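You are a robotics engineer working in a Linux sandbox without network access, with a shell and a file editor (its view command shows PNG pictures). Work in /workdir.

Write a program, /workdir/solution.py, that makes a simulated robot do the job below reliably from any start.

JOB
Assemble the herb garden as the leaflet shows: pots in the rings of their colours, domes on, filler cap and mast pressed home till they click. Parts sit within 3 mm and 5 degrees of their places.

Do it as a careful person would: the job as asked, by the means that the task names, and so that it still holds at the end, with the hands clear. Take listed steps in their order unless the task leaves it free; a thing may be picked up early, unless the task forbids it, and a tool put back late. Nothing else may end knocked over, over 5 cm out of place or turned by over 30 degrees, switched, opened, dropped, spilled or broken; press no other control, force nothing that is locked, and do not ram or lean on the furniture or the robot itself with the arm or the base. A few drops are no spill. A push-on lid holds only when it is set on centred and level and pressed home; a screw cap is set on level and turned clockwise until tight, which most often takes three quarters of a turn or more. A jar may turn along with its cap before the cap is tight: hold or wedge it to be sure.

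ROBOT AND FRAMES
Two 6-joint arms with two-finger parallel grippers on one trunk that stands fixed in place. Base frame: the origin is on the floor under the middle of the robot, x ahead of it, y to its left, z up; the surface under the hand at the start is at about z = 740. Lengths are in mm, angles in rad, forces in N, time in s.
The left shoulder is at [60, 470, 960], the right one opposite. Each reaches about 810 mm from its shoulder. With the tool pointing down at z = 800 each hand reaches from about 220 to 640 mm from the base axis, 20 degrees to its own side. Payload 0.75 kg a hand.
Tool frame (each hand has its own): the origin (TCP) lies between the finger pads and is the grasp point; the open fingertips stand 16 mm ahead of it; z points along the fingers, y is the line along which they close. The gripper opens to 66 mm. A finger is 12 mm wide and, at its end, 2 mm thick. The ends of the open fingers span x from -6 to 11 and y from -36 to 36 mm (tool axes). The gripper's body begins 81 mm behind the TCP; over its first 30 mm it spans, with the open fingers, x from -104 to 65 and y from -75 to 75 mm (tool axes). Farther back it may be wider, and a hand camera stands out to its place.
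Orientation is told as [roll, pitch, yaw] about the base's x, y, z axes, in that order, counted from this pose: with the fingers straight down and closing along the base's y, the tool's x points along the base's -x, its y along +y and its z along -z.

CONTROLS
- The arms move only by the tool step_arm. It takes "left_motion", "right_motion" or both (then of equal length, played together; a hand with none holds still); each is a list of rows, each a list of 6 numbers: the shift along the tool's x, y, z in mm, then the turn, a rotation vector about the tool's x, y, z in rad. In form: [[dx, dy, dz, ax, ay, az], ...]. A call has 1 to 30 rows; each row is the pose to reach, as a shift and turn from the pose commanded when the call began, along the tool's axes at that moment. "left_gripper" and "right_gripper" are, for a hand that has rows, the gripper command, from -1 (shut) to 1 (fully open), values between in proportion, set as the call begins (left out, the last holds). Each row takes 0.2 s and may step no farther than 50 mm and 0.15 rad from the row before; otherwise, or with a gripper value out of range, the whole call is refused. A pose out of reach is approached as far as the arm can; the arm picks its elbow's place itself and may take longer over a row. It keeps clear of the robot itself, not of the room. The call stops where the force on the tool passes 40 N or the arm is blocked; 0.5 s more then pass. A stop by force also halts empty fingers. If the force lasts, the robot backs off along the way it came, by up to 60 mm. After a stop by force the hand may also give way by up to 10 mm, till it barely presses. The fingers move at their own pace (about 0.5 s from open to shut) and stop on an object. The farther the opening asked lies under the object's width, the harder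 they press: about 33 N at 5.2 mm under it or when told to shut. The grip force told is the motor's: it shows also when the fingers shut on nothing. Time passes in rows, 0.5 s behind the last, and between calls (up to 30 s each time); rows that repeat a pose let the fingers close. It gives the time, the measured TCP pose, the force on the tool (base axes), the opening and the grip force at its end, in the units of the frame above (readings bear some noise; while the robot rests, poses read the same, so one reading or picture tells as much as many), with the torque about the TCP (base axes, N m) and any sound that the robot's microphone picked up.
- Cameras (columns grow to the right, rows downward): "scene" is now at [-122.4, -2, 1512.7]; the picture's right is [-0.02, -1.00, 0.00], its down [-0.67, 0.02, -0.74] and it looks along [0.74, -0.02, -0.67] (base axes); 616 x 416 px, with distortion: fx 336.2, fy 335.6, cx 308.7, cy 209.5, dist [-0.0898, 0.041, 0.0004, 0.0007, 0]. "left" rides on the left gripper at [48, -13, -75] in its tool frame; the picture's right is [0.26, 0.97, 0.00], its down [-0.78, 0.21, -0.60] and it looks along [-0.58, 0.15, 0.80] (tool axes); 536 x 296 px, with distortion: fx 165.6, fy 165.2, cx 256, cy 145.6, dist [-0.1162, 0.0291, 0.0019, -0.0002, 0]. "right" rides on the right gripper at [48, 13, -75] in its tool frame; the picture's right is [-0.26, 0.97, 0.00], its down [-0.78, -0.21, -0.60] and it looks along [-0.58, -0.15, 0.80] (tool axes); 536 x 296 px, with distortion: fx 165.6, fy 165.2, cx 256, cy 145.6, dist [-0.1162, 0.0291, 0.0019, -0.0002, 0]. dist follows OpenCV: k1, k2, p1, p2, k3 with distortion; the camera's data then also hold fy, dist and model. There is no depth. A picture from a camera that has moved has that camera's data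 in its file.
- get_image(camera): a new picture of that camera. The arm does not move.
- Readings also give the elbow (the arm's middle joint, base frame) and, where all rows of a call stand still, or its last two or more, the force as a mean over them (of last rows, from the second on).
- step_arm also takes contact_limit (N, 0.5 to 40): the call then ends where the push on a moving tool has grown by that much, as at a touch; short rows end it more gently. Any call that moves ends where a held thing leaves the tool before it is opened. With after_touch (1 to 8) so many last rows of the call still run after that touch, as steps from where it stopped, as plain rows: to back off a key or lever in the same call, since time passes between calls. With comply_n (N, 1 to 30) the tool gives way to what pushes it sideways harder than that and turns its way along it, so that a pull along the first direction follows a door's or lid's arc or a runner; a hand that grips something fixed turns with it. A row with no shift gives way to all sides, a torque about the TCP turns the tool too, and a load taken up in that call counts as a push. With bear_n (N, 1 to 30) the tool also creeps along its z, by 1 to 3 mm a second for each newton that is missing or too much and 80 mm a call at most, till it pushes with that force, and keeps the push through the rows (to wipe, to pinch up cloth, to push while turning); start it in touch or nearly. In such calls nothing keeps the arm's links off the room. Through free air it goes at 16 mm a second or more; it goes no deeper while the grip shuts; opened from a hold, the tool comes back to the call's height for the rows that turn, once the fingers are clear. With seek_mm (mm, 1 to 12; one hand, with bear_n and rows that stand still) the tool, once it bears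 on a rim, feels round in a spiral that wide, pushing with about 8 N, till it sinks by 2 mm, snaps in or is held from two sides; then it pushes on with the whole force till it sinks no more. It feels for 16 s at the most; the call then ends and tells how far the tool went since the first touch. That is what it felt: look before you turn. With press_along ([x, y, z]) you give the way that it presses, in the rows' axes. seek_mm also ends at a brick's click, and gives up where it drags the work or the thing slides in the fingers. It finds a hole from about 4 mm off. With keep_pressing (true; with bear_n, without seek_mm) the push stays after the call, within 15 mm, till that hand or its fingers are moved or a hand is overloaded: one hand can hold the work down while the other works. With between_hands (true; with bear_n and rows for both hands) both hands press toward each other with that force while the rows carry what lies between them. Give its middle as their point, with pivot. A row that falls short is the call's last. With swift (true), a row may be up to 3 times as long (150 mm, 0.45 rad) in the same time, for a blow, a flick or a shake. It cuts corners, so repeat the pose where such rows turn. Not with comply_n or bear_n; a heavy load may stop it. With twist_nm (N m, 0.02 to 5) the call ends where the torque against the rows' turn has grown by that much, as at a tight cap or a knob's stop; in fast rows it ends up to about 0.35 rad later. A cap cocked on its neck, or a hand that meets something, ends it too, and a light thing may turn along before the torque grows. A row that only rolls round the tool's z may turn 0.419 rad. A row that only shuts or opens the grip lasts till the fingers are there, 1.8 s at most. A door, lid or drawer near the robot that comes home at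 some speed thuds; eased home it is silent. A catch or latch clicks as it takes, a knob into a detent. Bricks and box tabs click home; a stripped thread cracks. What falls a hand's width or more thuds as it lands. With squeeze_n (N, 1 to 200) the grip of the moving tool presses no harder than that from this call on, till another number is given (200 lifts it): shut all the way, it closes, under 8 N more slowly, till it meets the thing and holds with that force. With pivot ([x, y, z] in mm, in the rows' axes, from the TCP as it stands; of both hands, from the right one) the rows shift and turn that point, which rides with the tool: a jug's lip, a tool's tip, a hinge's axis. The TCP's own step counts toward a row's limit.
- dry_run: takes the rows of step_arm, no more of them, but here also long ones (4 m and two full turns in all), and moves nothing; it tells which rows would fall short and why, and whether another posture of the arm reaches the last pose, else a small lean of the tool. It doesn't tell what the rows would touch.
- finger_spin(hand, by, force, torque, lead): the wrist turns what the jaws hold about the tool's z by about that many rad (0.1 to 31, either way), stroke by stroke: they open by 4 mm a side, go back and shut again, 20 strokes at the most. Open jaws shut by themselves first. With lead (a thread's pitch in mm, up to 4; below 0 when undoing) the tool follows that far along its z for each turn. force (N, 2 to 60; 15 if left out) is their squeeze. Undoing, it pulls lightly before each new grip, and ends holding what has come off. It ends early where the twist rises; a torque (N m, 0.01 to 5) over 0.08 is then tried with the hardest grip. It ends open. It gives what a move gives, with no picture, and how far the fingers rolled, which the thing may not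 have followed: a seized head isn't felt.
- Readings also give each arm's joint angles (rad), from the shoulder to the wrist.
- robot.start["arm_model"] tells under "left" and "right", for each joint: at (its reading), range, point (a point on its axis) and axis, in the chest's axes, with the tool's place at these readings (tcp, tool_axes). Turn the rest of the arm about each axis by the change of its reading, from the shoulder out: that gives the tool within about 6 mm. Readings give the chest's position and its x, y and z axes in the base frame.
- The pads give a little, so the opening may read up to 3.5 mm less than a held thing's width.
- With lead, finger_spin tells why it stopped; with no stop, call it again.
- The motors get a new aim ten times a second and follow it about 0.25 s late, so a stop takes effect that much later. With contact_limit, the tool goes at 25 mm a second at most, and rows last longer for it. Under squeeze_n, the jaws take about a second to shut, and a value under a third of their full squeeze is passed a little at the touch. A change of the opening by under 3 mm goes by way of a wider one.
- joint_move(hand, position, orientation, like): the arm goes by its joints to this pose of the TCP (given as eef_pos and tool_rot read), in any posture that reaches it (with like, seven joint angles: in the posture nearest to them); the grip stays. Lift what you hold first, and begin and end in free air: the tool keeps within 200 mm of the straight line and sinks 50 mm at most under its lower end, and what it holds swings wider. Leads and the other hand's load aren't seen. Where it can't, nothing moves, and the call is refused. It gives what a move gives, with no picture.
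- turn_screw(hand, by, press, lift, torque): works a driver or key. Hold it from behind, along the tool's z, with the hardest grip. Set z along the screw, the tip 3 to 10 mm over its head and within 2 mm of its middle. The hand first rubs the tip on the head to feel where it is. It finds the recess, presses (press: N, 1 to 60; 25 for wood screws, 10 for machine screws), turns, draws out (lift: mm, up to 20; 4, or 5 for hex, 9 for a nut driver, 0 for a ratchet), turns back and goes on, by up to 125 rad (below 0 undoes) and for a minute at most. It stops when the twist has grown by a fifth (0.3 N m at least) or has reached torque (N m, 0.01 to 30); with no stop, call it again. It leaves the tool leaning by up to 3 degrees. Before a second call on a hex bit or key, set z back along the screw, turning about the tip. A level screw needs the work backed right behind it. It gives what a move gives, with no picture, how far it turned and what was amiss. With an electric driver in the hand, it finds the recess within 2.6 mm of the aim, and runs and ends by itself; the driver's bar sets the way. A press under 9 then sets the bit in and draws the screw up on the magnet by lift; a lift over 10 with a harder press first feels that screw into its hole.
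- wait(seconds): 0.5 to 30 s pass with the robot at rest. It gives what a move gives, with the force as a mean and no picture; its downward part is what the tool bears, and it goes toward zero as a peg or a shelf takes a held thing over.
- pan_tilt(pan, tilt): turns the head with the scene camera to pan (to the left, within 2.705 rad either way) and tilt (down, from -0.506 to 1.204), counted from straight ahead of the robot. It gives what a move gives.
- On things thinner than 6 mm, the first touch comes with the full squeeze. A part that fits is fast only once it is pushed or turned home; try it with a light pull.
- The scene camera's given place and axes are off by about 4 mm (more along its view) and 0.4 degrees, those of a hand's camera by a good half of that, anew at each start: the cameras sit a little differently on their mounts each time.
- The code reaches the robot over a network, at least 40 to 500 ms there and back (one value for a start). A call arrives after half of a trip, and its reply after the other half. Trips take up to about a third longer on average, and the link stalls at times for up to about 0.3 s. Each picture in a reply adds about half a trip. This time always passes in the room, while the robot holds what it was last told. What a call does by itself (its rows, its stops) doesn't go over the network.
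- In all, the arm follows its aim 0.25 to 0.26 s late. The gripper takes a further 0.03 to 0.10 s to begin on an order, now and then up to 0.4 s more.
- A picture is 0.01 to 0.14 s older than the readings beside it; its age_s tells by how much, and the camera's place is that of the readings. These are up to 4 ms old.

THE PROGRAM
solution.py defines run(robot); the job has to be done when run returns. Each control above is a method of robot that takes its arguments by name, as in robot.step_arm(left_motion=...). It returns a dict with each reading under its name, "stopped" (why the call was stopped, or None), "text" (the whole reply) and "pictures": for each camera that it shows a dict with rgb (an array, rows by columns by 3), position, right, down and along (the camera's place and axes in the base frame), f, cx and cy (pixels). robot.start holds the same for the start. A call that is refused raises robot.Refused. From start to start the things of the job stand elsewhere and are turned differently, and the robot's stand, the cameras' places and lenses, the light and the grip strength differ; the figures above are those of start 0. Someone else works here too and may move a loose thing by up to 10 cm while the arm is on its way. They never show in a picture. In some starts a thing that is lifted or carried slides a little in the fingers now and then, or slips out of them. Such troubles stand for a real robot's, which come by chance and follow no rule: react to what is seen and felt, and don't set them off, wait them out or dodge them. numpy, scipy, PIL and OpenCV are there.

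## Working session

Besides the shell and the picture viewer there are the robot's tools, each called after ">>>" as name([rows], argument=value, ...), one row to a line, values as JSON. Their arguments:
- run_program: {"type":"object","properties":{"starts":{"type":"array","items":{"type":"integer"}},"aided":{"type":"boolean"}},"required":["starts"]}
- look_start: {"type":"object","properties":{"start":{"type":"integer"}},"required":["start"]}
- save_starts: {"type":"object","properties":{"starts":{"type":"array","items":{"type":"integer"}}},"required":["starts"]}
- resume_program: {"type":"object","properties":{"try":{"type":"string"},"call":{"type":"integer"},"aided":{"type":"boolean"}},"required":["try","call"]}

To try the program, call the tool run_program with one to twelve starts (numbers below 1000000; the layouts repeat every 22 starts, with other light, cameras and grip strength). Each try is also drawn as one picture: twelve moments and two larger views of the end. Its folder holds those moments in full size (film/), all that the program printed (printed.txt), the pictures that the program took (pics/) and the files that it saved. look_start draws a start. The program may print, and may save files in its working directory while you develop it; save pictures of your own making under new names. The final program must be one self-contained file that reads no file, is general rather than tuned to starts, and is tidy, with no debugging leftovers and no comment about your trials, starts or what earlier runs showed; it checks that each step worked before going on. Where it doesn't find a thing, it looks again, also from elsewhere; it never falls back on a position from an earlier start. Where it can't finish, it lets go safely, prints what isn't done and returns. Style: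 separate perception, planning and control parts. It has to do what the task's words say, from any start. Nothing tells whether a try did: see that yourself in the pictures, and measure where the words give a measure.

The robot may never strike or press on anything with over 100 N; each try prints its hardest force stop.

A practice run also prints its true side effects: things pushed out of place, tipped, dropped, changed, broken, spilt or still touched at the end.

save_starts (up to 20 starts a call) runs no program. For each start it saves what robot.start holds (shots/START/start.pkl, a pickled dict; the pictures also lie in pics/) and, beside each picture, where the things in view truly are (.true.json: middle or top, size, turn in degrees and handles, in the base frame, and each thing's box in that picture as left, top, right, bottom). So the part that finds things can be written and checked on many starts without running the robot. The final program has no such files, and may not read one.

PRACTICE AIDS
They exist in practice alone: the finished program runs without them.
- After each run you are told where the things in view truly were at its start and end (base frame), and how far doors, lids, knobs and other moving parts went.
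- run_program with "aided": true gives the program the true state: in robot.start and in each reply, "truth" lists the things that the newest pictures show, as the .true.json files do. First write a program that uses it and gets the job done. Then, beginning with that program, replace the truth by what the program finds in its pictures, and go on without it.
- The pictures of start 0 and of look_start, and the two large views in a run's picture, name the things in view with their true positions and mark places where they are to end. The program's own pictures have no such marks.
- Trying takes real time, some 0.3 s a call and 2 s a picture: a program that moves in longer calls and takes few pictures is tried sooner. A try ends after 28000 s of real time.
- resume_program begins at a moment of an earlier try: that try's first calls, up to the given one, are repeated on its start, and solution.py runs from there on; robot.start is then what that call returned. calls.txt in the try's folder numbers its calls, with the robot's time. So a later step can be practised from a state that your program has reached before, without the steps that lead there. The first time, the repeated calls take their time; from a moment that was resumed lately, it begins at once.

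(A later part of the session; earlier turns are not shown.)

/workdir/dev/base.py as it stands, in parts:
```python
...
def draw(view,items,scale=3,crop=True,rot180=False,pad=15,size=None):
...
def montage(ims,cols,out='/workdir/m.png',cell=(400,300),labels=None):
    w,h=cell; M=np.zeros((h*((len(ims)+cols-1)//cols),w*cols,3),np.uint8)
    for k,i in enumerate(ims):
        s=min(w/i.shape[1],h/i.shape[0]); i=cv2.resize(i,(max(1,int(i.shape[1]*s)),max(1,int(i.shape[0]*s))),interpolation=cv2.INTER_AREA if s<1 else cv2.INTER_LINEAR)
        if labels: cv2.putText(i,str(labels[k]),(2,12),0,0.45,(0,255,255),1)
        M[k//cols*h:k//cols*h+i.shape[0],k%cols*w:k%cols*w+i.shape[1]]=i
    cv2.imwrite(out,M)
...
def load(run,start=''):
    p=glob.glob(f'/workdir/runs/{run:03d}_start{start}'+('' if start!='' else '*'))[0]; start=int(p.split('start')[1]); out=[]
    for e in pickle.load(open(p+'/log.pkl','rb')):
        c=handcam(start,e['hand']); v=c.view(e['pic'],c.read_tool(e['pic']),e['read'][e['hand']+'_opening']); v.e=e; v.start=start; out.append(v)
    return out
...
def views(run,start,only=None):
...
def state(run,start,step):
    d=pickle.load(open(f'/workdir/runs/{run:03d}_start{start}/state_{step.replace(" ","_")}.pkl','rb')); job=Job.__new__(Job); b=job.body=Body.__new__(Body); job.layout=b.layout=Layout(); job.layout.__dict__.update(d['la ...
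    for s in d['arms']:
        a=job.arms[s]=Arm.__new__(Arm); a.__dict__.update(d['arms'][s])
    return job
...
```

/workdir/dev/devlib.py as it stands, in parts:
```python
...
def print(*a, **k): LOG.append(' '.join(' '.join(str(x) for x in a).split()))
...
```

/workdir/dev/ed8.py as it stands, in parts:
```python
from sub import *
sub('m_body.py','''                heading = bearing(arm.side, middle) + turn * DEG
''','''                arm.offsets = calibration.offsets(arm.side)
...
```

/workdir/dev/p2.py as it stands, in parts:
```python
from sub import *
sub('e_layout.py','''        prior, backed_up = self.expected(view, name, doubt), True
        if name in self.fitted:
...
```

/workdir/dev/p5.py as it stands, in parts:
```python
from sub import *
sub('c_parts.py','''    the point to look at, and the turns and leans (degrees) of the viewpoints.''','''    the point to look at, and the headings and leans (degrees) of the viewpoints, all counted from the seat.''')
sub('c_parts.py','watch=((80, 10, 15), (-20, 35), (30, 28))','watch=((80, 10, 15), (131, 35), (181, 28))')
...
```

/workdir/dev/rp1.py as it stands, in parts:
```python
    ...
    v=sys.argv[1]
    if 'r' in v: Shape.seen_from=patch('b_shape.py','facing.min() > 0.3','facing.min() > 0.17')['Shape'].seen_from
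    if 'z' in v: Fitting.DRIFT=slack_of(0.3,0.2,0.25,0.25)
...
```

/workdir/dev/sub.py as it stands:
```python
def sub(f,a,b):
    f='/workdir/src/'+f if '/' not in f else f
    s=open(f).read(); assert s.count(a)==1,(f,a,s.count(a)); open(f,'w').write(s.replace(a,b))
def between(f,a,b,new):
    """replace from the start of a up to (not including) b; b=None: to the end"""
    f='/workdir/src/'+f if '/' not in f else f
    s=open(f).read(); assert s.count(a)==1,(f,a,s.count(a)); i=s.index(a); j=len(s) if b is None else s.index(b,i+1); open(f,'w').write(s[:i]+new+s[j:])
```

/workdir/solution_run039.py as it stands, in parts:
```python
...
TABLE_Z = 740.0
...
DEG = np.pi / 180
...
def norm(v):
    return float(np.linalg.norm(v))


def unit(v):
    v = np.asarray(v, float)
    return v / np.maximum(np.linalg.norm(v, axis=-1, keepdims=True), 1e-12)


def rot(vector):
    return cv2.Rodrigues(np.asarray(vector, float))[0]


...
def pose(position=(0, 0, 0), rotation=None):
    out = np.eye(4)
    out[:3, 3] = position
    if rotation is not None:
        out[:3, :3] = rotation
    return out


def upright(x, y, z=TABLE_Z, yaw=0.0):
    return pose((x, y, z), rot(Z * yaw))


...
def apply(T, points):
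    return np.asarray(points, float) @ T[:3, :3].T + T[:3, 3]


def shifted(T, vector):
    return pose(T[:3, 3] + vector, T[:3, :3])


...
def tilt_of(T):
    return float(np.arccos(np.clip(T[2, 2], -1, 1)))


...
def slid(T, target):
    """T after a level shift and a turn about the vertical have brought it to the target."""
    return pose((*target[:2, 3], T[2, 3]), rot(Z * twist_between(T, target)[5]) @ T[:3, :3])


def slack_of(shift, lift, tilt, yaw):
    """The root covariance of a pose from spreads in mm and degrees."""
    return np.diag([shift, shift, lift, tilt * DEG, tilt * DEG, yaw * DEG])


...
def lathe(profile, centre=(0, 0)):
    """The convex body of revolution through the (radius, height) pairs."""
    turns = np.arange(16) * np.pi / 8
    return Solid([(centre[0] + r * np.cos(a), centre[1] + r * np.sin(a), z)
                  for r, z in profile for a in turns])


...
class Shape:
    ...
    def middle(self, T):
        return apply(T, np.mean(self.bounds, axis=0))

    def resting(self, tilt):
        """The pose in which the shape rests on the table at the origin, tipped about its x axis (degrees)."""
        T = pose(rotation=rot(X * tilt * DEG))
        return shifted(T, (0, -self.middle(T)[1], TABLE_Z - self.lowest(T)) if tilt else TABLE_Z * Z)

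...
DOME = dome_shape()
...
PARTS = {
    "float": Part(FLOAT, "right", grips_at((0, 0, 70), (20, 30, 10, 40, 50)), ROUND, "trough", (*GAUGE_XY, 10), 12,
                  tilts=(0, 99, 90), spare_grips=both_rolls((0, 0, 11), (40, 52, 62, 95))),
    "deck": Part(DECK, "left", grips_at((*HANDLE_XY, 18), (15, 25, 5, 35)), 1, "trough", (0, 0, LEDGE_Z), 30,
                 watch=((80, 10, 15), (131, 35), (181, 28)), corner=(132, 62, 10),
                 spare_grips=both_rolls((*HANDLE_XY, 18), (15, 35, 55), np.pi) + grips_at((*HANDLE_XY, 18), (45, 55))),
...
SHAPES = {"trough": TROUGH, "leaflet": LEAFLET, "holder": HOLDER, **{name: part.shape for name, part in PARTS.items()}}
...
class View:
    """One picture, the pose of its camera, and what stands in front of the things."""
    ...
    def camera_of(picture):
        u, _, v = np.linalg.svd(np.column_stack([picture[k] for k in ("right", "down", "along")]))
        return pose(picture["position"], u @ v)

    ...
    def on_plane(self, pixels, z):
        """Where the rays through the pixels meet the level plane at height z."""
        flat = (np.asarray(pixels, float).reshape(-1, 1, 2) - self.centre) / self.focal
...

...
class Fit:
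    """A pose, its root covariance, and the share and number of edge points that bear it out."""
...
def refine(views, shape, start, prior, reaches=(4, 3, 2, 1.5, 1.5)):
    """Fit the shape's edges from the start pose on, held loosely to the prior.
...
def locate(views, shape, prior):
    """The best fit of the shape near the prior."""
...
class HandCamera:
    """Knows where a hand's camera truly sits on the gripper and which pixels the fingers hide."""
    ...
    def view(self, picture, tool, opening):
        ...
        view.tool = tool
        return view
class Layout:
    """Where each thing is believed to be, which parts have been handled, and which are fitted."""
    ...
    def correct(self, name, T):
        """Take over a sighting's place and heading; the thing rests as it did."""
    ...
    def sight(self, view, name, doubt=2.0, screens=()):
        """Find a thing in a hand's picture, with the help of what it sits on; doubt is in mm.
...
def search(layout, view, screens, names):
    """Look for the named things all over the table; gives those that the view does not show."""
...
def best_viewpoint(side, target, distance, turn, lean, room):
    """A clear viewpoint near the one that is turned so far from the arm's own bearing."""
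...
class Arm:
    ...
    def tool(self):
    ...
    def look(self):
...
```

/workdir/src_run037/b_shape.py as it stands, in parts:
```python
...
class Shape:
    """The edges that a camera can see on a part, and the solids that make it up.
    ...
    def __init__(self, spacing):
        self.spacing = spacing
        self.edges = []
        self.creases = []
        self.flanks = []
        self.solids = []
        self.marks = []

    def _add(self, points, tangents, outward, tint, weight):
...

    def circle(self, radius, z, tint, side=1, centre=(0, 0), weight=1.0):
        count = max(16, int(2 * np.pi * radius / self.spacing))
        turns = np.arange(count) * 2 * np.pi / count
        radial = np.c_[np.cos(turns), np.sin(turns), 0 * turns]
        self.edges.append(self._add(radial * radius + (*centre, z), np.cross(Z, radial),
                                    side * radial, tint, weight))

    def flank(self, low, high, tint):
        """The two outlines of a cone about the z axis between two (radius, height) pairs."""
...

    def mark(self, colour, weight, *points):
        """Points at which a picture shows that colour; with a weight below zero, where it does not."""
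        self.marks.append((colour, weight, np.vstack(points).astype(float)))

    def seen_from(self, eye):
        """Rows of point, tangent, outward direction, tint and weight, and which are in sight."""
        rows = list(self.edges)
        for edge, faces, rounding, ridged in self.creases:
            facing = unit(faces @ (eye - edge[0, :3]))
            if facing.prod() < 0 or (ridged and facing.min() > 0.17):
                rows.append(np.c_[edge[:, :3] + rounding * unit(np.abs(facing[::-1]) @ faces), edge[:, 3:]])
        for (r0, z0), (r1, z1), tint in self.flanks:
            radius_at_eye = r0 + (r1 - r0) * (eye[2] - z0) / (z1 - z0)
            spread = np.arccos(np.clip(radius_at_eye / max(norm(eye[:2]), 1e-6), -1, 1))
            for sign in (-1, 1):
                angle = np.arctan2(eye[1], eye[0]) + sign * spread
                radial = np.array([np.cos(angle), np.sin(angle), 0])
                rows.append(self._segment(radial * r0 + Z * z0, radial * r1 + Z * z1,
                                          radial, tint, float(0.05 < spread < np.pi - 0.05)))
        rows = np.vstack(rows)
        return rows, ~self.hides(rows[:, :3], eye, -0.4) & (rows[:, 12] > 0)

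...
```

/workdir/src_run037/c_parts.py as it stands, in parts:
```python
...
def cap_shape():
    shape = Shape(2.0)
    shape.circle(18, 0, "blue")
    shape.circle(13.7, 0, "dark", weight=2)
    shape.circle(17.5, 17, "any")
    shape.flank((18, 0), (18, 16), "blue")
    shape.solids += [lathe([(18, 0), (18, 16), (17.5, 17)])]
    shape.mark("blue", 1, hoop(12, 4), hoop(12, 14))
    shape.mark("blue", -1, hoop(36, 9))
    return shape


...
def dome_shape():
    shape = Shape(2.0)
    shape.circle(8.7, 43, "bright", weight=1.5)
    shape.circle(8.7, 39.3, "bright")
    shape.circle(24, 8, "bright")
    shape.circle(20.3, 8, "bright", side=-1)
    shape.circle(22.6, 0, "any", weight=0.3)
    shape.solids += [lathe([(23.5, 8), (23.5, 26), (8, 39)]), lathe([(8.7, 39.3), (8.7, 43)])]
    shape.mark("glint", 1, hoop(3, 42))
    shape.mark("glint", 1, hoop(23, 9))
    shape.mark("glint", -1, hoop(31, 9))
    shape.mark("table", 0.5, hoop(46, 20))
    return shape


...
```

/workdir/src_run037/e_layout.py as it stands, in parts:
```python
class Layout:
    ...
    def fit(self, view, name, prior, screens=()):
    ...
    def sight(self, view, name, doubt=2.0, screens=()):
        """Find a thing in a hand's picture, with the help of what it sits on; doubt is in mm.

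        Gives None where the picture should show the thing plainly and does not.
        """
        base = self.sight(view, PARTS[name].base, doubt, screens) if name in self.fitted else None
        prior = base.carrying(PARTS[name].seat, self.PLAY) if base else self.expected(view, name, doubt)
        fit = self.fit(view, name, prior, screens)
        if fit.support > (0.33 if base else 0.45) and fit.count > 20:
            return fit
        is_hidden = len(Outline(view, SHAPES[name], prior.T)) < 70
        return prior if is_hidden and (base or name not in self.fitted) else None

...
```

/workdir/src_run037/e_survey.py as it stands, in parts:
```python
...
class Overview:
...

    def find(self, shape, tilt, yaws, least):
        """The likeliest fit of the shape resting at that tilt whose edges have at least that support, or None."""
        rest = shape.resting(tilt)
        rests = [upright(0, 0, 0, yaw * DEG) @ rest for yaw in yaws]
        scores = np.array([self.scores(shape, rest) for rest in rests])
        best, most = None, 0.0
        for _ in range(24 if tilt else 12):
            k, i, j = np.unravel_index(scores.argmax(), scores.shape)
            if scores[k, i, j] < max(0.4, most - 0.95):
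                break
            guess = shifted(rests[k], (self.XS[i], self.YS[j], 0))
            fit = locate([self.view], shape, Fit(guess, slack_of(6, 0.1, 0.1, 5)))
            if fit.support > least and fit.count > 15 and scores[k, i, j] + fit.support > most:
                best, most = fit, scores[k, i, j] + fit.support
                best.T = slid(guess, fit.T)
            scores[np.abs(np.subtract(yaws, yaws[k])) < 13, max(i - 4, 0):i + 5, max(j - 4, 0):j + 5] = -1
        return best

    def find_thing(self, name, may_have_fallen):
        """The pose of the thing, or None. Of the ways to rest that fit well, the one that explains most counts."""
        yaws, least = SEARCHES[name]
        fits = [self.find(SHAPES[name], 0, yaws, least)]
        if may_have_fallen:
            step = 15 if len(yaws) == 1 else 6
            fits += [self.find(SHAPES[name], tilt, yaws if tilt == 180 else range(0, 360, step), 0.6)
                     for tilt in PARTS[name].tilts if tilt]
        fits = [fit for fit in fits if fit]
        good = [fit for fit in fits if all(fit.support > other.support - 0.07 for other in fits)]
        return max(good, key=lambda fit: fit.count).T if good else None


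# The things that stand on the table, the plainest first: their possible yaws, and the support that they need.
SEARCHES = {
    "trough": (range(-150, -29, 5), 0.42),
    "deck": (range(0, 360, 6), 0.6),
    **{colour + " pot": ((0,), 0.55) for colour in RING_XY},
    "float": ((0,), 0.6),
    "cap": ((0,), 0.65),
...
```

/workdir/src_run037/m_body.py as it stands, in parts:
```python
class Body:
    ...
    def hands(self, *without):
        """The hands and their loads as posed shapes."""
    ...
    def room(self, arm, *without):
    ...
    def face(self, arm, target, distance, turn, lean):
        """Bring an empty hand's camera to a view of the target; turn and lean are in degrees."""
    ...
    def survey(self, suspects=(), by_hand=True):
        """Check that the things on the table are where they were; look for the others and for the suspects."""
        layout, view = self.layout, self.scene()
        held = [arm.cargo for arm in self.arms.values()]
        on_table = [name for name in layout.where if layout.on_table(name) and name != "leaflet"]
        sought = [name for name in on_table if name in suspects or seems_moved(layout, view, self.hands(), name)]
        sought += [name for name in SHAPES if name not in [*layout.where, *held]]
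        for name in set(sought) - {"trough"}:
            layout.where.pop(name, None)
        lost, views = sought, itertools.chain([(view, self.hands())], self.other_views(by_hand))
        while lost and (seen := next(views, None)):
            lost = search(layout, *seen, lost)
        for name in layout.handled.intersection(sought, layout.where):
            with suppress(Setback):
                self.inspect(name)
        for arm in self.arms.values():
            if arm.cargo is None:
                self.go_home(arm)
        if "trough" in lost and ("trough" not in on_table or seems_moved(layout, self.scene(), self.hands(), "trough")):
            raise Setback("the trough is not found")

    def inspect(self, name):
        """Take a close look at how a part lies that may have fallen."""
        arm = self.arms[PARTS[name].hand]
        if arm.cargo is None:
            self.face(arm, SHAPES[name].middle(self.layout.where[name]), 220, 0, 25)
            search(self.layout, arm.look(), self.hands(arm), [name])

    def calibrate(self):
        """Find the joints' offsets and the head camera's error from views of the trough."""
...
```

View /workdir/m.png

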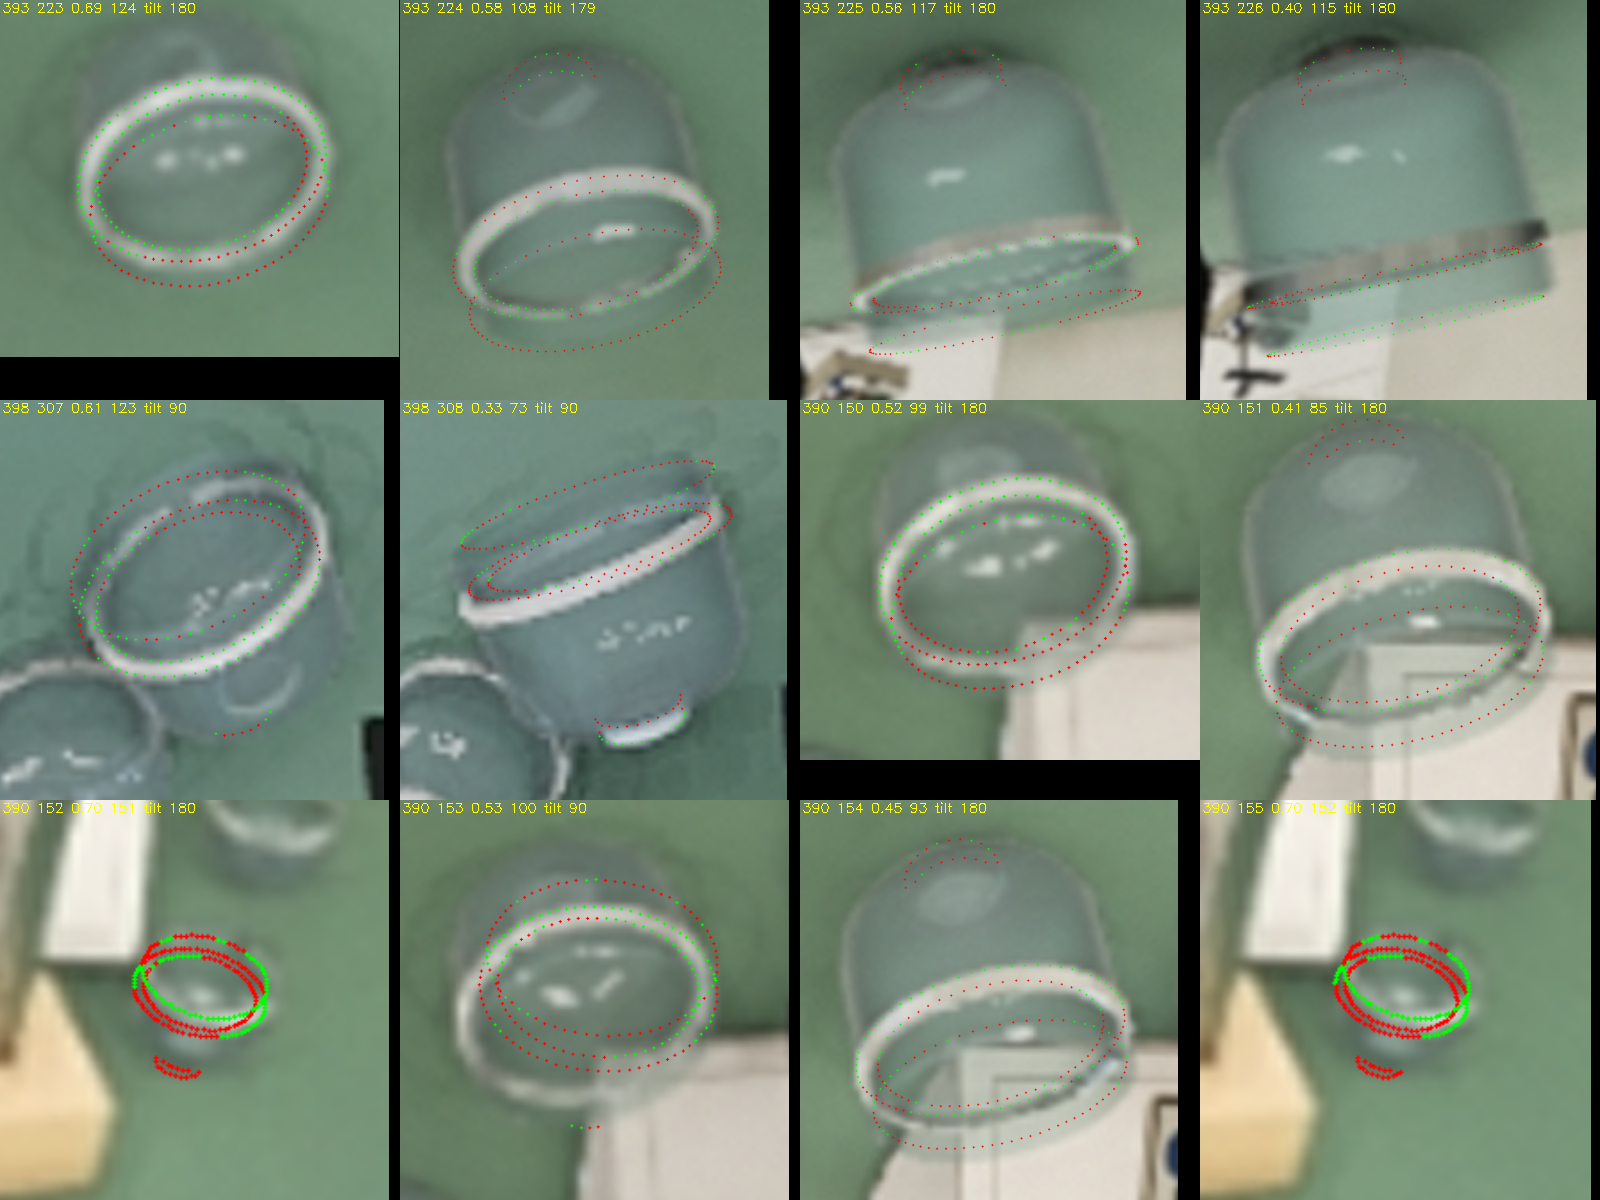

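```bash
cd /workdir/dev; cat > fall_eval.py <<'E'
from base import *
import time
D=pickle.load(open('falls.pkl','rb')); cams={}
def mk(e,c):
    if e['hand']=='scene': return View(e['pic'],View.camera_of(e['pic'])@c['mount'])
    k=(c['run'],e['hand'])
    if k not in cams:
        h=HandCamera.__new__(HandCamera); h.mount=e['mount']; w=View(e['pic'],pose(rotation=rot(X*np.pi))); h.size=w.rgb.shape[1::-1]
        px=np.stack(np.meshgrid(*(np.arange(0.5,n,2) for n in h.size)),-1); h.rays=apply(h.mount@w.camera,w.on_plane(px,-200)); h.masks={}; cams[k]=h
    return cams[k].view(e['pic'],e['tool'],e['opening'])
def lay(c):
    L=Layout(); L.where={k:v for k,v in c['where'].items() if k!=c['name']}; L.fitted=list(c['fitted']); L.handled={c['name']}; return L
if __name__=='__main__':
  bad=0
  for n,c in enumerate(D):
    if sys.argv[1:] and not any(a in c['name'] for a in sys.argv[1:]): continue
    s='%2d %s %-11s true %3d'%(n,c['run'][-3:],c['name'],c['tilt']); name=c['name']; flag=False
    for k in ('scene','hand'):
        L=lay(c); t=time.time(); miss=search(L,mk(c[k],c),[],[name]); t=time.time()-t
        if miss: s+=' | %s MISSING'%k; flag=True; continue
        T=L.where[name]; e=norm((SHAPES[name].middle(T)-c['centre'])[:2]); wrong=abs(tilt_of(T)/DEG-c['tilt'])>12 or e>22; flag|=wrong
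        s+=' | %s tilt %3.0f dir %4.0f err %2.0f %.1fs%s'%(k,tilt_of(T)/DEG,np.arctan2(T[1,2],T[0,2])/DEG*(20<tilt_of(T)/DEG<160),e,t,' WRONG'*int(wrong))
    if not miss:
        d=7
        for e in c['later'][:3]:
            f=L.sight(mk(e,c),name,d); d=1.5
            if f is None: s+=' LOST'; flag=True; break
            L.correct(name,f.T); s+=' %.2f'%f.support
    bad+=flag
    if flag or sys.argv[1:]: print(s,flush=True)
  print('bad',bad)
E
python fall_eval.py
```

```text
 7 387 yellow pot  true  80 | scene MISSING | hand tilt  80 dir  -88 err  2 2.9s 0.78 0.79 0.79
14 389 cap         true 180 | scene tilt   0 dir    0 err  5 0.9s WRONG | hand tilt 180 dir   -0 err  6 1.8s 0.54 0.60 0.62
18 389 mast        true   0 | scene MISSING | hand MISSING
21 390 yellow dome true 180 | scene tilt  90 dir -166 err 13 2.2s WRONG | hand MISSING
22 390 purple dome true 180 | scene tilt 180 dir   -0 err  1 2.1s | hand MISSING
32 392 green dome  true   0 | scene tilt  90 dir -150 err 17 1.8s WRONG | hand tilt   0 dir    0 err  5 2.1s 0.79 0.80 0.76
34 393 float       true 100 | scene tilt  99 dir  -76 err  4 0.6s | hand MISSING
42 394 cap         true  86 | scene tilt  90 dir -150 err  4 0.5s | hand MISSING
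51 396 green pot   true  80 | scene MISSING | hand tilt  80 dir   74 err  5 2.5s 0.80 0.72 0.70
57 397 cap         true 180 | scene tilt   0 dir    0 err  3 1.1s WRONG | hand tilt 180 dir   -0 err  7 1.6s 0.72 0.69 0.70
62 398 cap         true 180 | scene tilt   0 dir    0 err  4 0.9s WRONG | hand tilt   0 dir    0 err  6 1.6s WRONG 0.88 0.89 0.70
64 398 cap         true 180 | scene tilt   0 dir    0 err  4 0.6s WRONG | hand tilt   0 dir    0 err  4 1.6s WRONG 0.70 0.82 0.72
65 398 yellow dome true  90 | scene tilt 180 dir   -0 err 28 2.5s WRONG | hand tilt  90 dir   13 err  7 2.8s
bad 13
```

```bash
cd /workdir/dev; python - <<'E'
from sub import *
sub('b_shape.py','''        self.flanks = []
        self.solids''','''        self.flanks = []
        self.bands = []
        self.solids''')
sub('b_shape.py','''    def circle(self, radius, z, tint, side=1, centre=(0, 0), weight=1.0):
        count = max(16, int(2 * np.pi * radius / self.spacing))
        turns = np.arange(count) * 2 * np.pi / count
        radial = np.c_[np.cos(turns), np.sin(turns), 0 * turns]
''','''    def _spokes(self, radius):
        turns = np.linspace(0, 2 * np.pi, max(16, int(2 * np.pi * radius / self.spacing)), endpoint=False)
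        return np.c_[np.cos(turns), np.sin(turns), 0 * turns]

    def circle(self, radius, z, tint, side=1, centre=(0, 0), weight=1.0):
        radial = self._spokes(radius)
''')
sub('b_shape.py','''    def mark(self, colour''','''    def band(self, corners, tint):
        """The two outlines of a ring about the z axis whose section has those (radius, height) corners."""
        radial = self._spokes(corners[0][0])
        self.bands.append((np.stack([radial * r + Z * z for r, z in corners], 1), np.cross(Z, radial), tint))

    def mark(self, colour''')
sub('b_shape.py','''        rows = np.vstack(rows)
        return rows, ~self''','''        for corners, tangents, tint in self.bands:
            across = unit(np.cross(tangents, corners[:, 0] - eye))
            for outward in (across, -across):
                outmost = np.einsum("nkj,nj->nk", corners, outward).argmax(1)
                rows.append(self._add(corners[np.arange(len(corners)), outmost], tangents, outward, tint, 1.0))
        rows = np.vstack(rows)
        return rows, ~self''')
E
cat > z3.py <<'E'
from base import *
def dome(r0=24,z0=8,z1=11,ri=21.5,flank=0):
    shape = Shape(2.0)
    shape.circle(8.7, 43, "bright", weight=1.5)
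    shape.circle(8.7, 39.3, "bright")
    shape.band([(r0, z0), (r0, z1), (ri, z0)], "bright")
    shape.circle(22.6, 0, "any", weight=0.3)
    if flank: shape.flank((23.5,11),(23.5,26),'any')
    shape.solids += [lathe([(23.5, 8), (23.5, 26), (8, 39)]), lathe([(8.7, 39.3), (8.7, 43)])]
    return shape
C=[]
for start,idx in ((393,(223,224,225,226)),(398,(307,308)),(390,(150,151,154))):
    V=views(38,start,idx)
    for i in idx:
        v=V[i]; f=[f for f in v.e.get('fits',[]) if 'dome' in f[0]]
        C.append((v,max(f,key=lambda f:f[2])[1]))
def ev(s): return [locate([v],s,Fit(T,slack_of(3,2,2,4))) for v,T in C]
def show(n,s): f=ev(s); print(n,np.array([x.support for x in f]),'%.3f'%np.mean([x.support for x in f])); return f
show('old',DOME)
for k in [dict(),dict(z1=10.5),dict(z1=11.5),dict(z1=12),dict(ri=21),dict(ri=22),dict(ri=22.5),dict(flank=1),dict(r0=24.3)]: show(k,dome(**k))
s=dome(); montage([draw(v,[(s,f.T)],6,pad=12) for (v,T),f in zip(C,ev(s))],5,cell=(320,320))
E
python z3.py
```

```text
old [0.91 0.64 0.58 0.42 0.83 0.47 0.77 0.48 0.58] 0.630
{} [0.85 0.67 0.48 0.43 0.78 0.76 0.86 0.59 0.51] 0.659
{'z1': 10.5} [0.81 0.7  0.41 0.42 0.86 0.79 0.84 0.68 0.59] 0.678
{'z1': 11.5} [0.85 0.55 0.5  0.41 0.71 0.69 0.84 0.48 0.45] 0.608
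{'z1': 12} [0.79 0.51 0.42 0.35 0.71 0.58 0.78 0.45 0.48] 0.564
{'ri': 21} [0.84 0.56 0.47 0.44 0.69 0.76 0.79 0.51 0.45] 0.612
{'ri': 22} [0.82 0.73 0.47 0.43 0.94 0.76 0.83 0.66 0.61] 0.696
{'ri': 22.5} [0.82 0.72 0.48 0.43 0.93 0.77 0.81 0.67 0.64] 0.696
{'flank': 1} [0.83 0.68 0.48 0.44 0.79 0.77 0.85 0.6  0.58] 0.670
{'r0': 24.3} [0.83 0.61 0.5  0.42 0.74 0.75 0.83 0.59 0.49] 0.638
```

View /workdir/m.png

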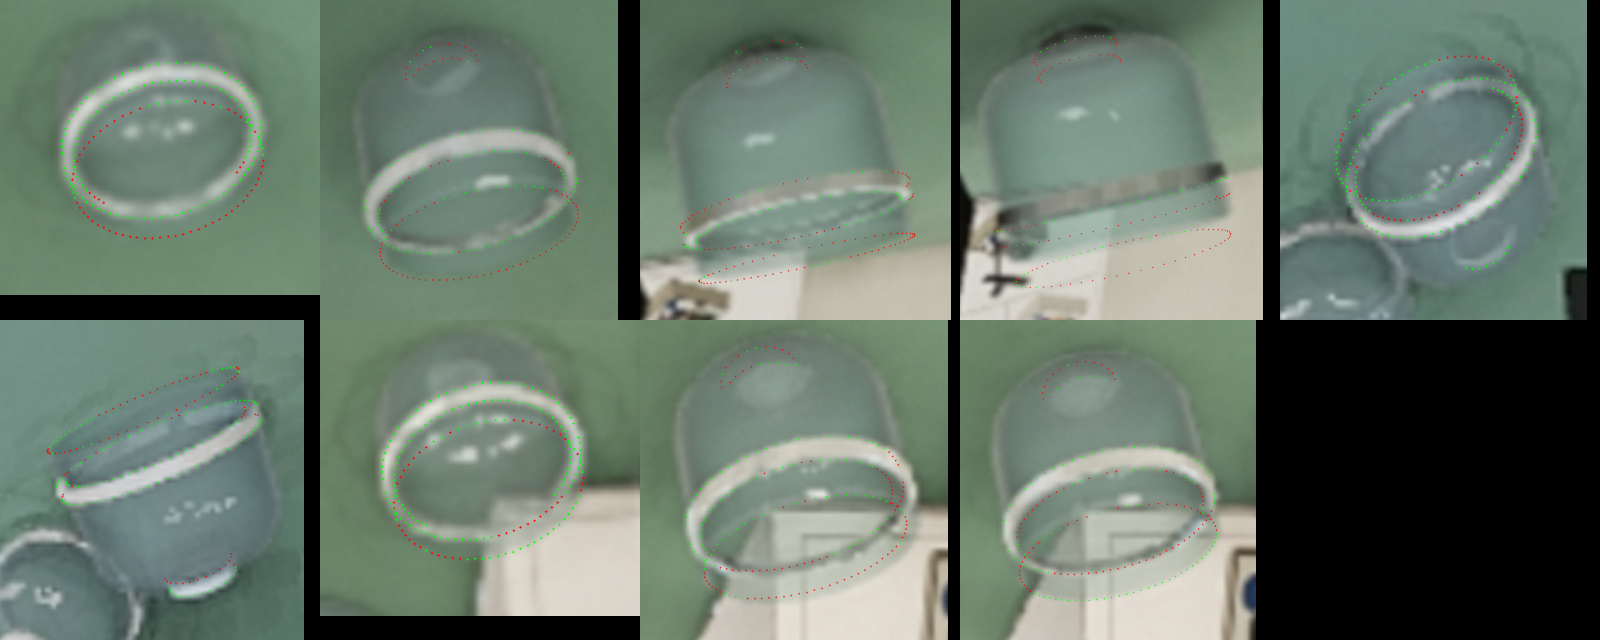

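```bash
cd /workdir/dev; sed -i '/^C=\[\]/,$d' z3.py; cat >> z3.py <<'E'
import gc
new=dome(z1=10.7,ri=22); R=[]
for d in sorted(glob.glob('/workdir/runs/037_*'))[:8]:
    start=int(d.split('start')[1]); L=pickle.load(open(d+'/log.pkl','rb'))['views']
    idx=[i for i,e in enumerate(L) if e['hand']!='scene' and 'dome' in e['tag']][::2]; del L; gc.collect()
    for v in views(37,start,idx):
        if v is None: continue
        f=[f for f in v.e.get('fits',[]) if f[0]==v.tag]
        if not f: continue
        T=f[-1][1]; p=Fit(T,slack_of(2,2,2,2)); a,b=(refine([v],s,T,p,(2,1.5,1.5)) for s in (DOME,new))
        R.append(np.r_[v.tool[:3,:3].T@(b.T-a.T)[:3,3],tilt_of(inv(a.T)@b.T)/DEG,a.support,b.support,a.count,b.count])
R=np.array(R); print(len(R),R.mean(0),R.std(0),np.abs(R).max(0),sep='\n')
E
python z3.py
```

```text
69
[-0.01  0.03  0.02  0.11  0.78  0.77 80.35 80.51]
[0.03 0.08 0.05 0.08 0.08 0.09 9.55 9.72]
[ 0.12  0.25  0.17  0.41  0.89  0.92 91.   97.  ]
```

```bash
cd /workdir/dev; python - <<'E'
from sub import *
sub('c_parts.py','''    shape.circle(24, 8, "bright")
    shape.circle(20.3, 8, "bright", side=-1)
''','''    shape.band([(24, 8), (24, 10.7), (22, 8)], "bright")
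''')
sub('c_parts.py','shape.circle(13.7, 0, "dark", weight=2)','shape.circle(14.2, 0, "dark", weight=2)')
sub('e_layout.py','''        if fit.support > (0.33 if base else 0.45) and fit.count > 20:''','''        if fit.support > (0.33 if base or tilt_of(fit.T) > 45 * DEG else 0.45) and fit.count > 20:''')
E
cat > z3.py <<'E'
from fall_eval import *
import base
_l=base.locate; F=[]
def loc(v,s,p): f=_l(v,s,p); F.append(f); return f
base.locate=loc
for n,c in enumerate(D):
    if not any(a in c['name'] for a in sys.argv[1:]): continue
    name=c['name']; s='%2d %-11s %3d'%(n,name,c['tilt'])
    for k in ('scene','hand'):
        F.clear(); L=lay(c); search(L,mk(c[k],c),[],[name]); B={}
        for f in F:
            if norm((SHAPES[name].middle(f.T)-c['centre'])[:2])>40: continue
            key=(round(tilt_of(f.T)/DEG/10)*10,int(20<tilt_of(f.T)/DEG<160 and f.T[:3,2]@(mk(c[k],c).eye-f.T[:3,3])>0))
            if key not in B or f.support>B[key].support: B[key]=f
        s+=' | '+' '.join('%d%s:%.2f/%d'%(k[0],"'"*k[1],f.support,f.count) for k,f in sorted(B.items()))
    print(s,flush=True)
E
python z3.py cap dome float pot
```

```text
 3 purple pot   80 | 0:0.41/89 80:0.84/151 80':0.57/127 | 0:0.22/45 80':0.88/181
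 5 float        90 | 0:0.58/71 90':0.87/111 100':0.91/115 | 90:0.39/52 90':0.79/113 100:0.41/61 100':0.73/98
 6 cap           0 | 0:1.00/102 90:0.60/97 90':0.77/81 180:0.54/91 | 0:0.92/90 90:0.41/45 90':0.43/43 180:0.37/71
 7 yellow pot   80 |  | 0:0.22/33 80:0.30/38 80':0.77/143
11 yellow dome   0 | 0:0.90/123 90:0.76/151 90':0.67/103 180:0.42/88 | 0:0.81/87 90:0.46/101 90':0.38/58 180:0.42/81
14 cap         180 | 0:0.90/91 90:0.67/102 90':0.87/87 180:0.74/98 | 0:0.80/80 90:0.60/76 90':0.73/74 180:0.86/119
15 purple pot    0 | 0:0.74/157 80:0.51/79 80':0.52/70 | 0:0.89/179 80:0.42/62 80':0.50/50
16 yellow dome   0 | 0:0.90/109 90:0.62/125 90':0.67/90 180:0.75/148 | 0:0.82/86 90:0.49/100 90':0.37/38 180:0.43/78
20 yellow pot   80 | 0:0.24/47 80':0.78/173 | 0:0.21/40 80:0.27/43 80':0.80/165
21 yellow dome 180 | 0:0.39/55 90:0.60/123 90':0.58/74 180:0.27/54 | 0:0.38/51 90:0.63/114 90':0.40/52 180:0.76/129
22 purple dome 180 | 0:0.50/72 90:0.34/53 90':0.54/74 180:0.66/128 | 0:0.35/47 90:0.33/65 90':0.42/52 180:0.75/135
24 yellow pot   80 | 0:0.30/63 80:0.32/48 80':0.83/158 | 0:0.13/22 80':0.89/181
25 purple dome   0 | 0:0.84/106 90:0.62/124 90':0.63/89 180:0.69/139 | 0:0.81/88 90:0.44/90 90':0.38/48 180:0.40/77
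27 float       100 | 90:0.60/67 90':0.88/128 100:0.74/109 100':0.78/129 | 90':0.87/129 100':0.84/123
29 cap           0 | 0:0.94/57 90:0.72/79 90':0.84/51 180:0.71/67 | 0:1.00/41 90:0.78/32 90':0.85/35 180:0.50/40
30 green pot    80 | 0:0.42/102 80':0.96/200 | 0:0.29/56 80:0.26/44 80':0.64/132
31 purple pot   80 | 0:0.25/51 80:0.22/38 80':0.83/158 | 80':0.75/145
32 green dome    0 | 90':0.71/98 | 0:0.75/73 90:0.15/18 90':0.42/41 180:0.43/66
34 float       100 | 90:0.80/117 100:0.86/123 | 0:0.40/58 90:0.36/55 90':0.53/75 100:0.34/48 100':0.59/84
35 float         0 | 0:0.92/135 90:0.65/94 90':0.41/66 100:0.76/109 100':0.39/60 | 0:0.92/132 90:0.60/86 90':0.35/49 100:0.60/81 100':0.37/50
36 yellow pot   80 | 0:0.15/38 80':0.89/151 | 0:0.28/55 80:0.24/40 80':0.72/155
37 yellow dome 180 | 0:0.39/50 90:0.37/79 90':0.58/71 180:0.75/155 | 0:0.29/39 90:0.61/100 90':0.37/49 180:0.86/137
38 purple dome   0 | 0:0.81/110 90:0.67/133 90':0.70/106 180:0.38/74 | 0:0.79/84 90:0.48/102 90':0.40/48 180:0.38/64
42 cap          86 | 0:0.80/49 90:0.70/66 90':0.96/67 180:0.64/61 | 
43 yellow pot   80 | 0:0.35/72 80:0.71/137 80':0.50/100 | 0:0.24/39 80:0.87/152 80':0.26/48
44 green dome    0 | 0:0.89/117 90:0.71/159 90':0.69/104 180:0.82/162 | 0:0.87/87 90:0.35/60 90':0.38/37 180:0.38/70
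46 yellow pot    0 | 0:0.67/152 80:0.68/125 80':0.43/98 | 0:0.94/190 80:0.50/89 80':0.23/46
47 green dome    0 | 0:0.86/121 90:0.73/150 90':0.67/105 180:0.64/122 | 0:0.81/84 90:0.51/103 90':0.47/49 180:0.40/75
48 yellow dome   0 | 0:0.86/118 90:0.72/153 90':0.58/88 180:0.38/82 | 0:0.85/89 90:0.35/64 90':0.41/57 180:0.46/93
50 float       100 | 0:0.56/80 90:0.75/114 100:0.74/108 100':0.51/72 | 0:0.55/81 90:0.79/107 90':0.33/42 100:0.89/119
51 green pot    80 | 0:0.26/66 80:0.40/78 80':0.44/88 | 0:0.30/63 80:0.85/150 80':0.35/77
52 yellow dome   0 | 0:0.78/113 90:0.54/132 90':0.72/107 180:0.39/79 | 0:0.68/85 90:0.48/99 90':0.39/65 180:0.43/73
55 float       100 | 0:0.52/78 90:0.92/130 90':0.68/76 100:0.81/115 | 0:0.44/59 90:0.55/80 90':0.43/63 100:0.69/101 100':0.40/50
56 cap          90 | 0:0.74/75 90:0.78/119 90':0.95/95 180:0.53/86 | 0:0.80/80 90:0.78/118 90':0.87/88 180:0.38/67
57 cap         180 | 0:0.90/91 90:0.69/105 90':0.83/86 180:0.79/105 | 0:0.87/87 90:0.51/68 90':0.65/65 180:0.86/118
58 cap          90 | 0:0.59/62 90:0.68/101 90':0.92/94 180:0.42/68 | 0:0.41/36 90:0.75/105 90':0.86/84 180:0.26/31
59 float       100 | 90:0.86/123 90':0.64/71 100:0.88/124 | 0:0.40/51 90':0.64/68 100:0.55/43 100':0.75/95
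60 float        90 | 0:0.50/71 90':0.87/125 100':0.90/131 | 0:0.38/53 90:0.90/130 100:0.71/106 100':0.40/50
62 cap         180 | 0:0.92/93 90:0.72/107 90':0.89/90 180:0.83/112 | 0:0.95/93 90:0.50/63 90':0.75/77 180:0.87/116
63 cap         180 | 0:0.91/91 90:0.72/112 90':0.89/91 180:0.88/120 | 0:0.83/83 90:0.47/64 90':0.71/71 180:0.87/121
64 cap         180 | 0:0.93/96 90:0.71/108 90':0.89/91 180:0.89/126 | 0:0.84/85 90:0.48/68 90':0.67/66 180:0.88/121
65 yellow dome  90 | 0:0.39/52 90:0.64/134 90':0.51/79 180:0.64/116 | 0:0.22/24 90:0.88/165 90':0.36/46 180:0.43/80
66 purple dome   0 | 0:0.87/111 90:0.75/154 90':0.69/105 180:0.31/58 | 0:0.98/104 90:0.43/92 90':0.44/48 180:0.38/98
```

```bash
cd /workdir/dev; python - <<'E'
from sub import *
s=open('../src/e_survey.py').read()
a=s.index('    def find(self, shape, tilt'); b=s.index('# The things that stand on the table')
s=s[:a]+'''    def find(self, shape, tilt, yaws, least):
        """The fits of the shape resting at that tilt whose edges have at least that support, the likeliest first."""
        rest = shape.resting(tilt)
        rests = [upright(0, 0, 0, yaw * DEG) @ rest for yaw in yaws]
        scores = np.array([self.scores(shape, rest) for rest in rests])
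        merits = {}
        for _ in range(24 if tilt else 12):
            k, i, j = np.unravel_index(scores.argmax(), scores.shape)
            if scores[k, i, j] < max(0.4, max(merits.values(), default=0) - (1.1 if tilt else 0.95)):
                break
            guess = shifted(rests[k], (self.XS[i], self.YS[j], 0))
            fit = locate([self.view], shape, Fit(guess, slack_of(6, 0.1, 0.1, 5)))
            if fit.support > least and fit.count > 15:
                fit.T, merits[fit] = slid(guess, fit.T), scores[k, i, j] + fit.support
            scores[np.abs(np.subtract(yaws, yaws[k])) < 13, max(i - 4, 0):i + 5, max(j - 4, 0):j + 5] = -1
        return sorted(merits, key=merits.get, reverse=True)

    def find_thing(self, name, may_have_fallen):
        """The pose of the thing, or None. Of the ways to rest that fit one spot, the one that explains most counts."""
        shape, (yaws, least) = SHAPES[name], SEARCHES[name]
        fits = self.find(shape, 0, yaws, least)[:1]
        for tilt in filter(None, PARTS[name].tilts if may_have_fallen else ()):
            fits += self.find(shape, tilt, yaws if tilt == 180 else range(0, 360, 15 if len(yaws) == 1 else 6), 0.58)
        if not fits:
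            return None
        best = max(fits, key=lambda fit: fit.support)
        rivals = [fit for fit in fits if fit.support > best.support
                  - (0.14 if norm(shape.middle(fit.T) - shape.middle(best.T)) < 8 else 0.07)]
        return max(rivals, key=Fit.weight).T


'''+s[b:]
open('../src/e_survey.py','w').write(s)
sub('m_body.py','''        arm = self.arms[PARTS[name].hand]
        if arm.cargo is None:
            self.face(arm, SHAPES[name].middle(self.layout.where[name]), 220, 0, 25)
            search(self.layout, arm.look(), self.hands(arm), [name])
''','''        arm = self.arms[PARTS[name].hand]
        for turn, lean in ((0, 25), (-35, 10), (35, 10)) if arm.cargo is None else ():
            self.face(arm, SHAPES[name].middle(self.layout.where[name]), 220, turn, lean)
            if not search(self.layout, arm.look(), self.hands(arm), [name]):
                break
''')
E
python fall_eval.py; python fall_eval.py cap mast
```

```text
 7 387 yellow pot  true  80 | scene MISSING | hand tilt  80 dir  -88 err  2 2.8s 0.78 0.79 0.79
14 389 cap         true 180 | scene tilt   0 dir    0 err  5 1.4s WRONG | hand tilt 180 dir   -0 err  7 1.6s 0.85 0.85 0.72
18 389 mast        true   0 | scene MISSING | hand MISSING
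21 390 yellow dome true 180 | scene tilt  90 dir  -15 err 23 2.3s WRONG | hand tilt 180 dir   -0 err  4 2.7s
32 392 green dome  true   0 | scene tilt  90 dir -150 err 17 2.1s WRONG | hand tilt   0 dir    0 err  5 2.5s 0.82 0.82 0.76
38 393 purple dome true   0 | scene tilt  90 dir  -44 err  8 2.0s WRONG | hand tilt   0 dir    0 err  2 2.4s
42 394 cap         true  86 | scene tilt  90 dir -150 err  4 0.7s | hand MISSING
44 394 green dome  true   0 | scene tilt 180 dir   -0 err 21 2.1s WRONG | hand tilt   0 dir    0 err  4 1.8s 0.79 0.60 0.59
47 395 green dome  true   0 | scene tilt  90 dir  -29 err  6 2.0s WRONG | hand tilt   0 dir    0 err  9 2.1s 0.81 0.79 0.83
51 396 green pot   true  80 | scene MISSING | hand tilt  80 dir   74 err  5 2.4s 0.80 0.74 0.70
52 396 yellow dome true   0 | scene tilt   0 dir    0 err 11 2.1s | hand MISSING
66 398 purple dome true   0 | scene tilt  90 dir  -46 err  3 2.2s WRONG | hand tilt   0 dir    0 err  8 2.6s
bad 12
 6 387 cap         true   0 | scene tilt   0 dir    0 err  5 1.5s | hand tilt   0 dir    0 err  1 1.7s 0.94 0.85 0.84
 8 387 mast        true  90 | scene tilt  90 dir  -20 err  2 2.6s | hand tilt  90 dir  -21 err  4 0.7s 0.90 0.84 0.83
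 9 387 mast        true  90 | scene tilt  90 dir   60 err  5 0.4s | hand tilt  90 dir   60 err 11 0.9s 0.77 0.87 0.87
14 389 cap         true 180 | scene tilt   0 dir    0 err  5 1.5s WRONG | hand tilt 180 dir   -0 err  7 1.7s 0.85 0.85 0.72
17 389 mast        true  90 | scene tilt  90 dir -106 err  6 0.4s | hand tilt  90 dir -105 err  6 0.4s 0.80 0.77 0.80
18 389 mast        true   0 | scene MISSING | hand MISSING
29 392 cap         true   0 | scene tilt   0 dir    0 err  4 1.4s | hand tilt   0 dir    0 err  5 1.3s 0.93 0.81 0.97
33 392 mast        true  90 | scene tilt  90 dir   28 err  7 1.8s | hand tilt  90 dir   27 err  6 0.3s
39 393 mast        true   0 | scene tilt   0 dir    0 err  3 0.1s | hand tilt   0 dir    0 err  2 0.2s 0.83 0.86 0.86
40 393 mast        true  90 | scene tilt  90 dir  -62 err  7 1.8s | hand tilt  90 dir  -63 err  3 0.6s 0.85 0.85 0.85
42 394 cap         true  86 | scene tilt  90 dir -150 err  4 0.7s | hand MISSING
49 395 mast        true  90 | scene tilt  90 dir  107 err  7 0.4s | hand tilt  90 dir  106 err  9 0.5s 0.74 0.77 0.84
53 396 mast        true  90 | scene tilt  90 dir   24 err  3 0.4s | hand tilt  90 dir   24 err 17 0.5s 0.77 0.79 0.97
56 397 cap         true  90 | scene tilt  90 dir -179 err  3 1.2s | hand tilt  90 dir    2 err  5 1.5s 0.89 0.88 0.88
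57 397 cap         true 180 | scene tilt 180 dir   -0 err  1 1.4s | hand tilt 180 dir   -0 err  7 1.4s 0.83 0.75 0.66
58 397 cap         true  90 | scene tilt  90 dir   -1 err  2 0.7s | hand tilt  90 dir   -1 err  8 1.4s 0.68 0.63 0.68
62 398 cap         true 180 | scene tilt 180 dir   -0 err  4 1.0s | hand tilt 180 dir   -0 err  7 1.5s 0.86 0.82 0.72
63 398 cap         true 180 | scene tilt 180 dir   -0 err  3 1.2s | hand tilt 180 dir   -0 err  5 1.4s 0.96 0.84 0.68
64 398 cap         true 180 | scene tilt 180 dir   -0 err  3 1.1s | hand tilt 180 dir   -0 err  4 1.4s 0.83 0.80 0.78
bad 3
```

```bash
cd /workdir/dev; python - <<'E'
from sub import *
s=open('../src/e_survey.py').read()
a=s.index('    def find_thing(self'); b=s.index('# The things that stand on the table')
s=s[:a]+'''    def find_thing(self, name, may_have_fallen):
        """The pose of the thing, or None. Of the ways to rest that fit well, the one that explains most counts."""
        shape, (yaws, least) = SHAPES[name], SEARCHES[name]
        fits = self.find(shape, 0, yaws, min(least, 0.58) if may_have_fallen else least)[:1]
        for tilt in filter(None, PARTS[name].tilts if may_have_fallen else ()):
            fits += self.find(shape, tilt, yaws if tilt == 180 else range(0, 360, 15 if len(yaws) == 1 else 6), 0.58)
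        if not fits:
            return None
        best = max(fits, key=lambda fit: fit.support)
        is_close = norm(best.T[:3, 3] - self.view.eye) < 400
        return max((fit for fit in fits if fit.support > best.support - (0.14 if is_close else 0.05)), key=Fit.weight).T


'''+s[b:]
open('../src/e_survey.py','w').write(s)
sub('m_body.py','''        arm = self.arms[PARTS[name].hand]
        for turn, lean in ((0, 25), (-35, 10), (35, 10)) if arm.cargo is None else ():
            self.face(arm, SHAPES[name].middle(self.layout.where[name]), 220, turn, lean)
            if not search(self.layout, arm.look(), self.hands(arm), [name]):
                break
''','''        arm = self.arms[PARTS[name].hand]
        for turn, lean in ((0, 25), (-35, 10), (35, 10)) if arm.cargo is None else ():
            with suppress(Setback):
                self.face(arm, SHAPES[name].middle(self.layout.where[name]), 220, turn, lean)
                if not search(self.layout, arm.look(), self.hands(arm), [name]):
                    return True
        return False
''')
sub('m_body.py','"""Take a close look at how a part lies that may have fallen."""','"""Take a close look at how a part lies that may have fallen; tells whether it is seen."""')
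sub('m_body.py','''            lost = search(layout, *seen, lost)
        for name in layout.handled.intersection(sought, layout.where):
            with suppress(Setback):
                self.inspect(name)
''','''            missing = search(layout, *seen, lost)
            lost = [name for name in lost if name in missing or name in layout.handled and not self.inspect(name)]
''')
E
python fall_eval.py; cat > z3.py <<'E'
from fall_eval import *
job=state(38,391,'purple pot'); arm=job.arms['right']; room=job.body.room(arm)
for t in ((260,-260),(280,-200),(300,-450),(420,-300),(600,-330),(520,-60)):
    T=best_viewpoint('right',np.array([*t,TABLE_Z]),330,0,20*DEG,room); print(t,None if T is None else (T[:3,3],np.arccos(-T[2,2])/DEG))
c=D[18]; v=mk(c['hand'],c); w=mk(c['scene'],c)
montage([v.rgb.astype(np.uint8)[::-1,::-1,::-1].copy(),w.rgb.astype(np.uint8)[100:300,300:600,::-1].copy()],2,cell=(800,540))
E
python z3.py; grep -n "217" ../runs/038*/log.txt | grep DROPPED; grep -A32 "== mast2" ../runs/038_start389/log.txt | cut -c1-200 | grep -v " off "
```

```text
 7 387 yellow pot  true  80 | scene MISSING | hand tilt  80 dir  -88 err  2 2.7s 0.78 0.79 0.79
14 389 cap         true 180 | scene tilt   0 dir    0 err  5 1.3s WRONG | hand tilt 180 dir   -0 err  7 1.5s 0.85 0.85 0.72
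18 389 mast        true   0 | scene MISSING | hand MISSING
21 390 yellow dome true 180 | scene tilt  90 dir  -15 err 23 2.3s WRONG | hand tilt 180 dir   -0 err  4 2.5s
32 392 green dome  true   0 | scene tilt  90 dir -150 err 17 1.8s WRONG | hand tilt   0 dir    0 err  5 2.2s 0.82 0.82 0.76
42 394 cap         true  86 | scene tilt  90 dir -150 err  4 0.7s | hand MISSING
51 396 green pot   true  80 | scene MISSING | hand tilt  80 dir   74 err  5 2.4s 0.80 0.74 0.70
57 397 cap         true 180 | scene tilt   0 dir    0 err  3 1.4s WRONG | hand tilt 180 dir   -0 err  7 1.5s 0.83 0.75 0.66
62 398 cap         true 180 | scene tilt   0 dir    0 err  4 1.0s WRONG | hand tilt 180 dir   -0 err  7 1.5s 0.86 0.82 0.72
bad 9
(260, -260) (array([ 246.69, -292.83,  982.64]), np.float64(4.999999999999992))
(280, -200) (array([ 230.3 , -281.57,  965.85]), np.float64(10.000000000000012))
(300, -450) (array([ 268.24, -465.69,  982.64]), np.float64(4.999999999999992))
(420, -300) (array([ 339.98, -352.16,  965.85]), np.float64(10.000000000000012))
(600, -330) (array([ 475.09, -375.81,  945.98]), np.float64(19.999999999999993))
(520, -60) (array([ 429.8 , -157.81,  945.98]), np.float64(19.999999999999993))
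../runs/038_start391/log.txt:47:DROPPED green pot from [ 378.38 -236.45 948. ] [([217.0, -261.0, 766.0], 80)]
../runs/038_start394/log.txt:178:DROPPED mast from [ 626.24 -217.44 977.08] [([636.0, -219.0, 895.0], 5)]
== mast2: call 833, t=1363
v344 search ['trough', 'holder', 'cap'] missing ['cap']
v345 search ['cap'] missing ['cap']
v346 search ['cap'] missing ['cap']
v347 search ['cap'] missing ['cap']
v348 search ['cap'] missing ['cap']
v349 holds mast opening 15.2 tilt 0.7 slip [ 1.89 -0.08 1.2 ] 0.4 mast 0.91/70
v352 holds mast opening 15.2 tilt 0.6 slip [ 0.22 0.03 -0.15] 0.1 mast 0.91/69
v365 holds mast opening 15.2 tilt 0.3 slip [ 0.63 0.28 -0.88] 1.0 mast 0.92/68
INSERT mast False
```

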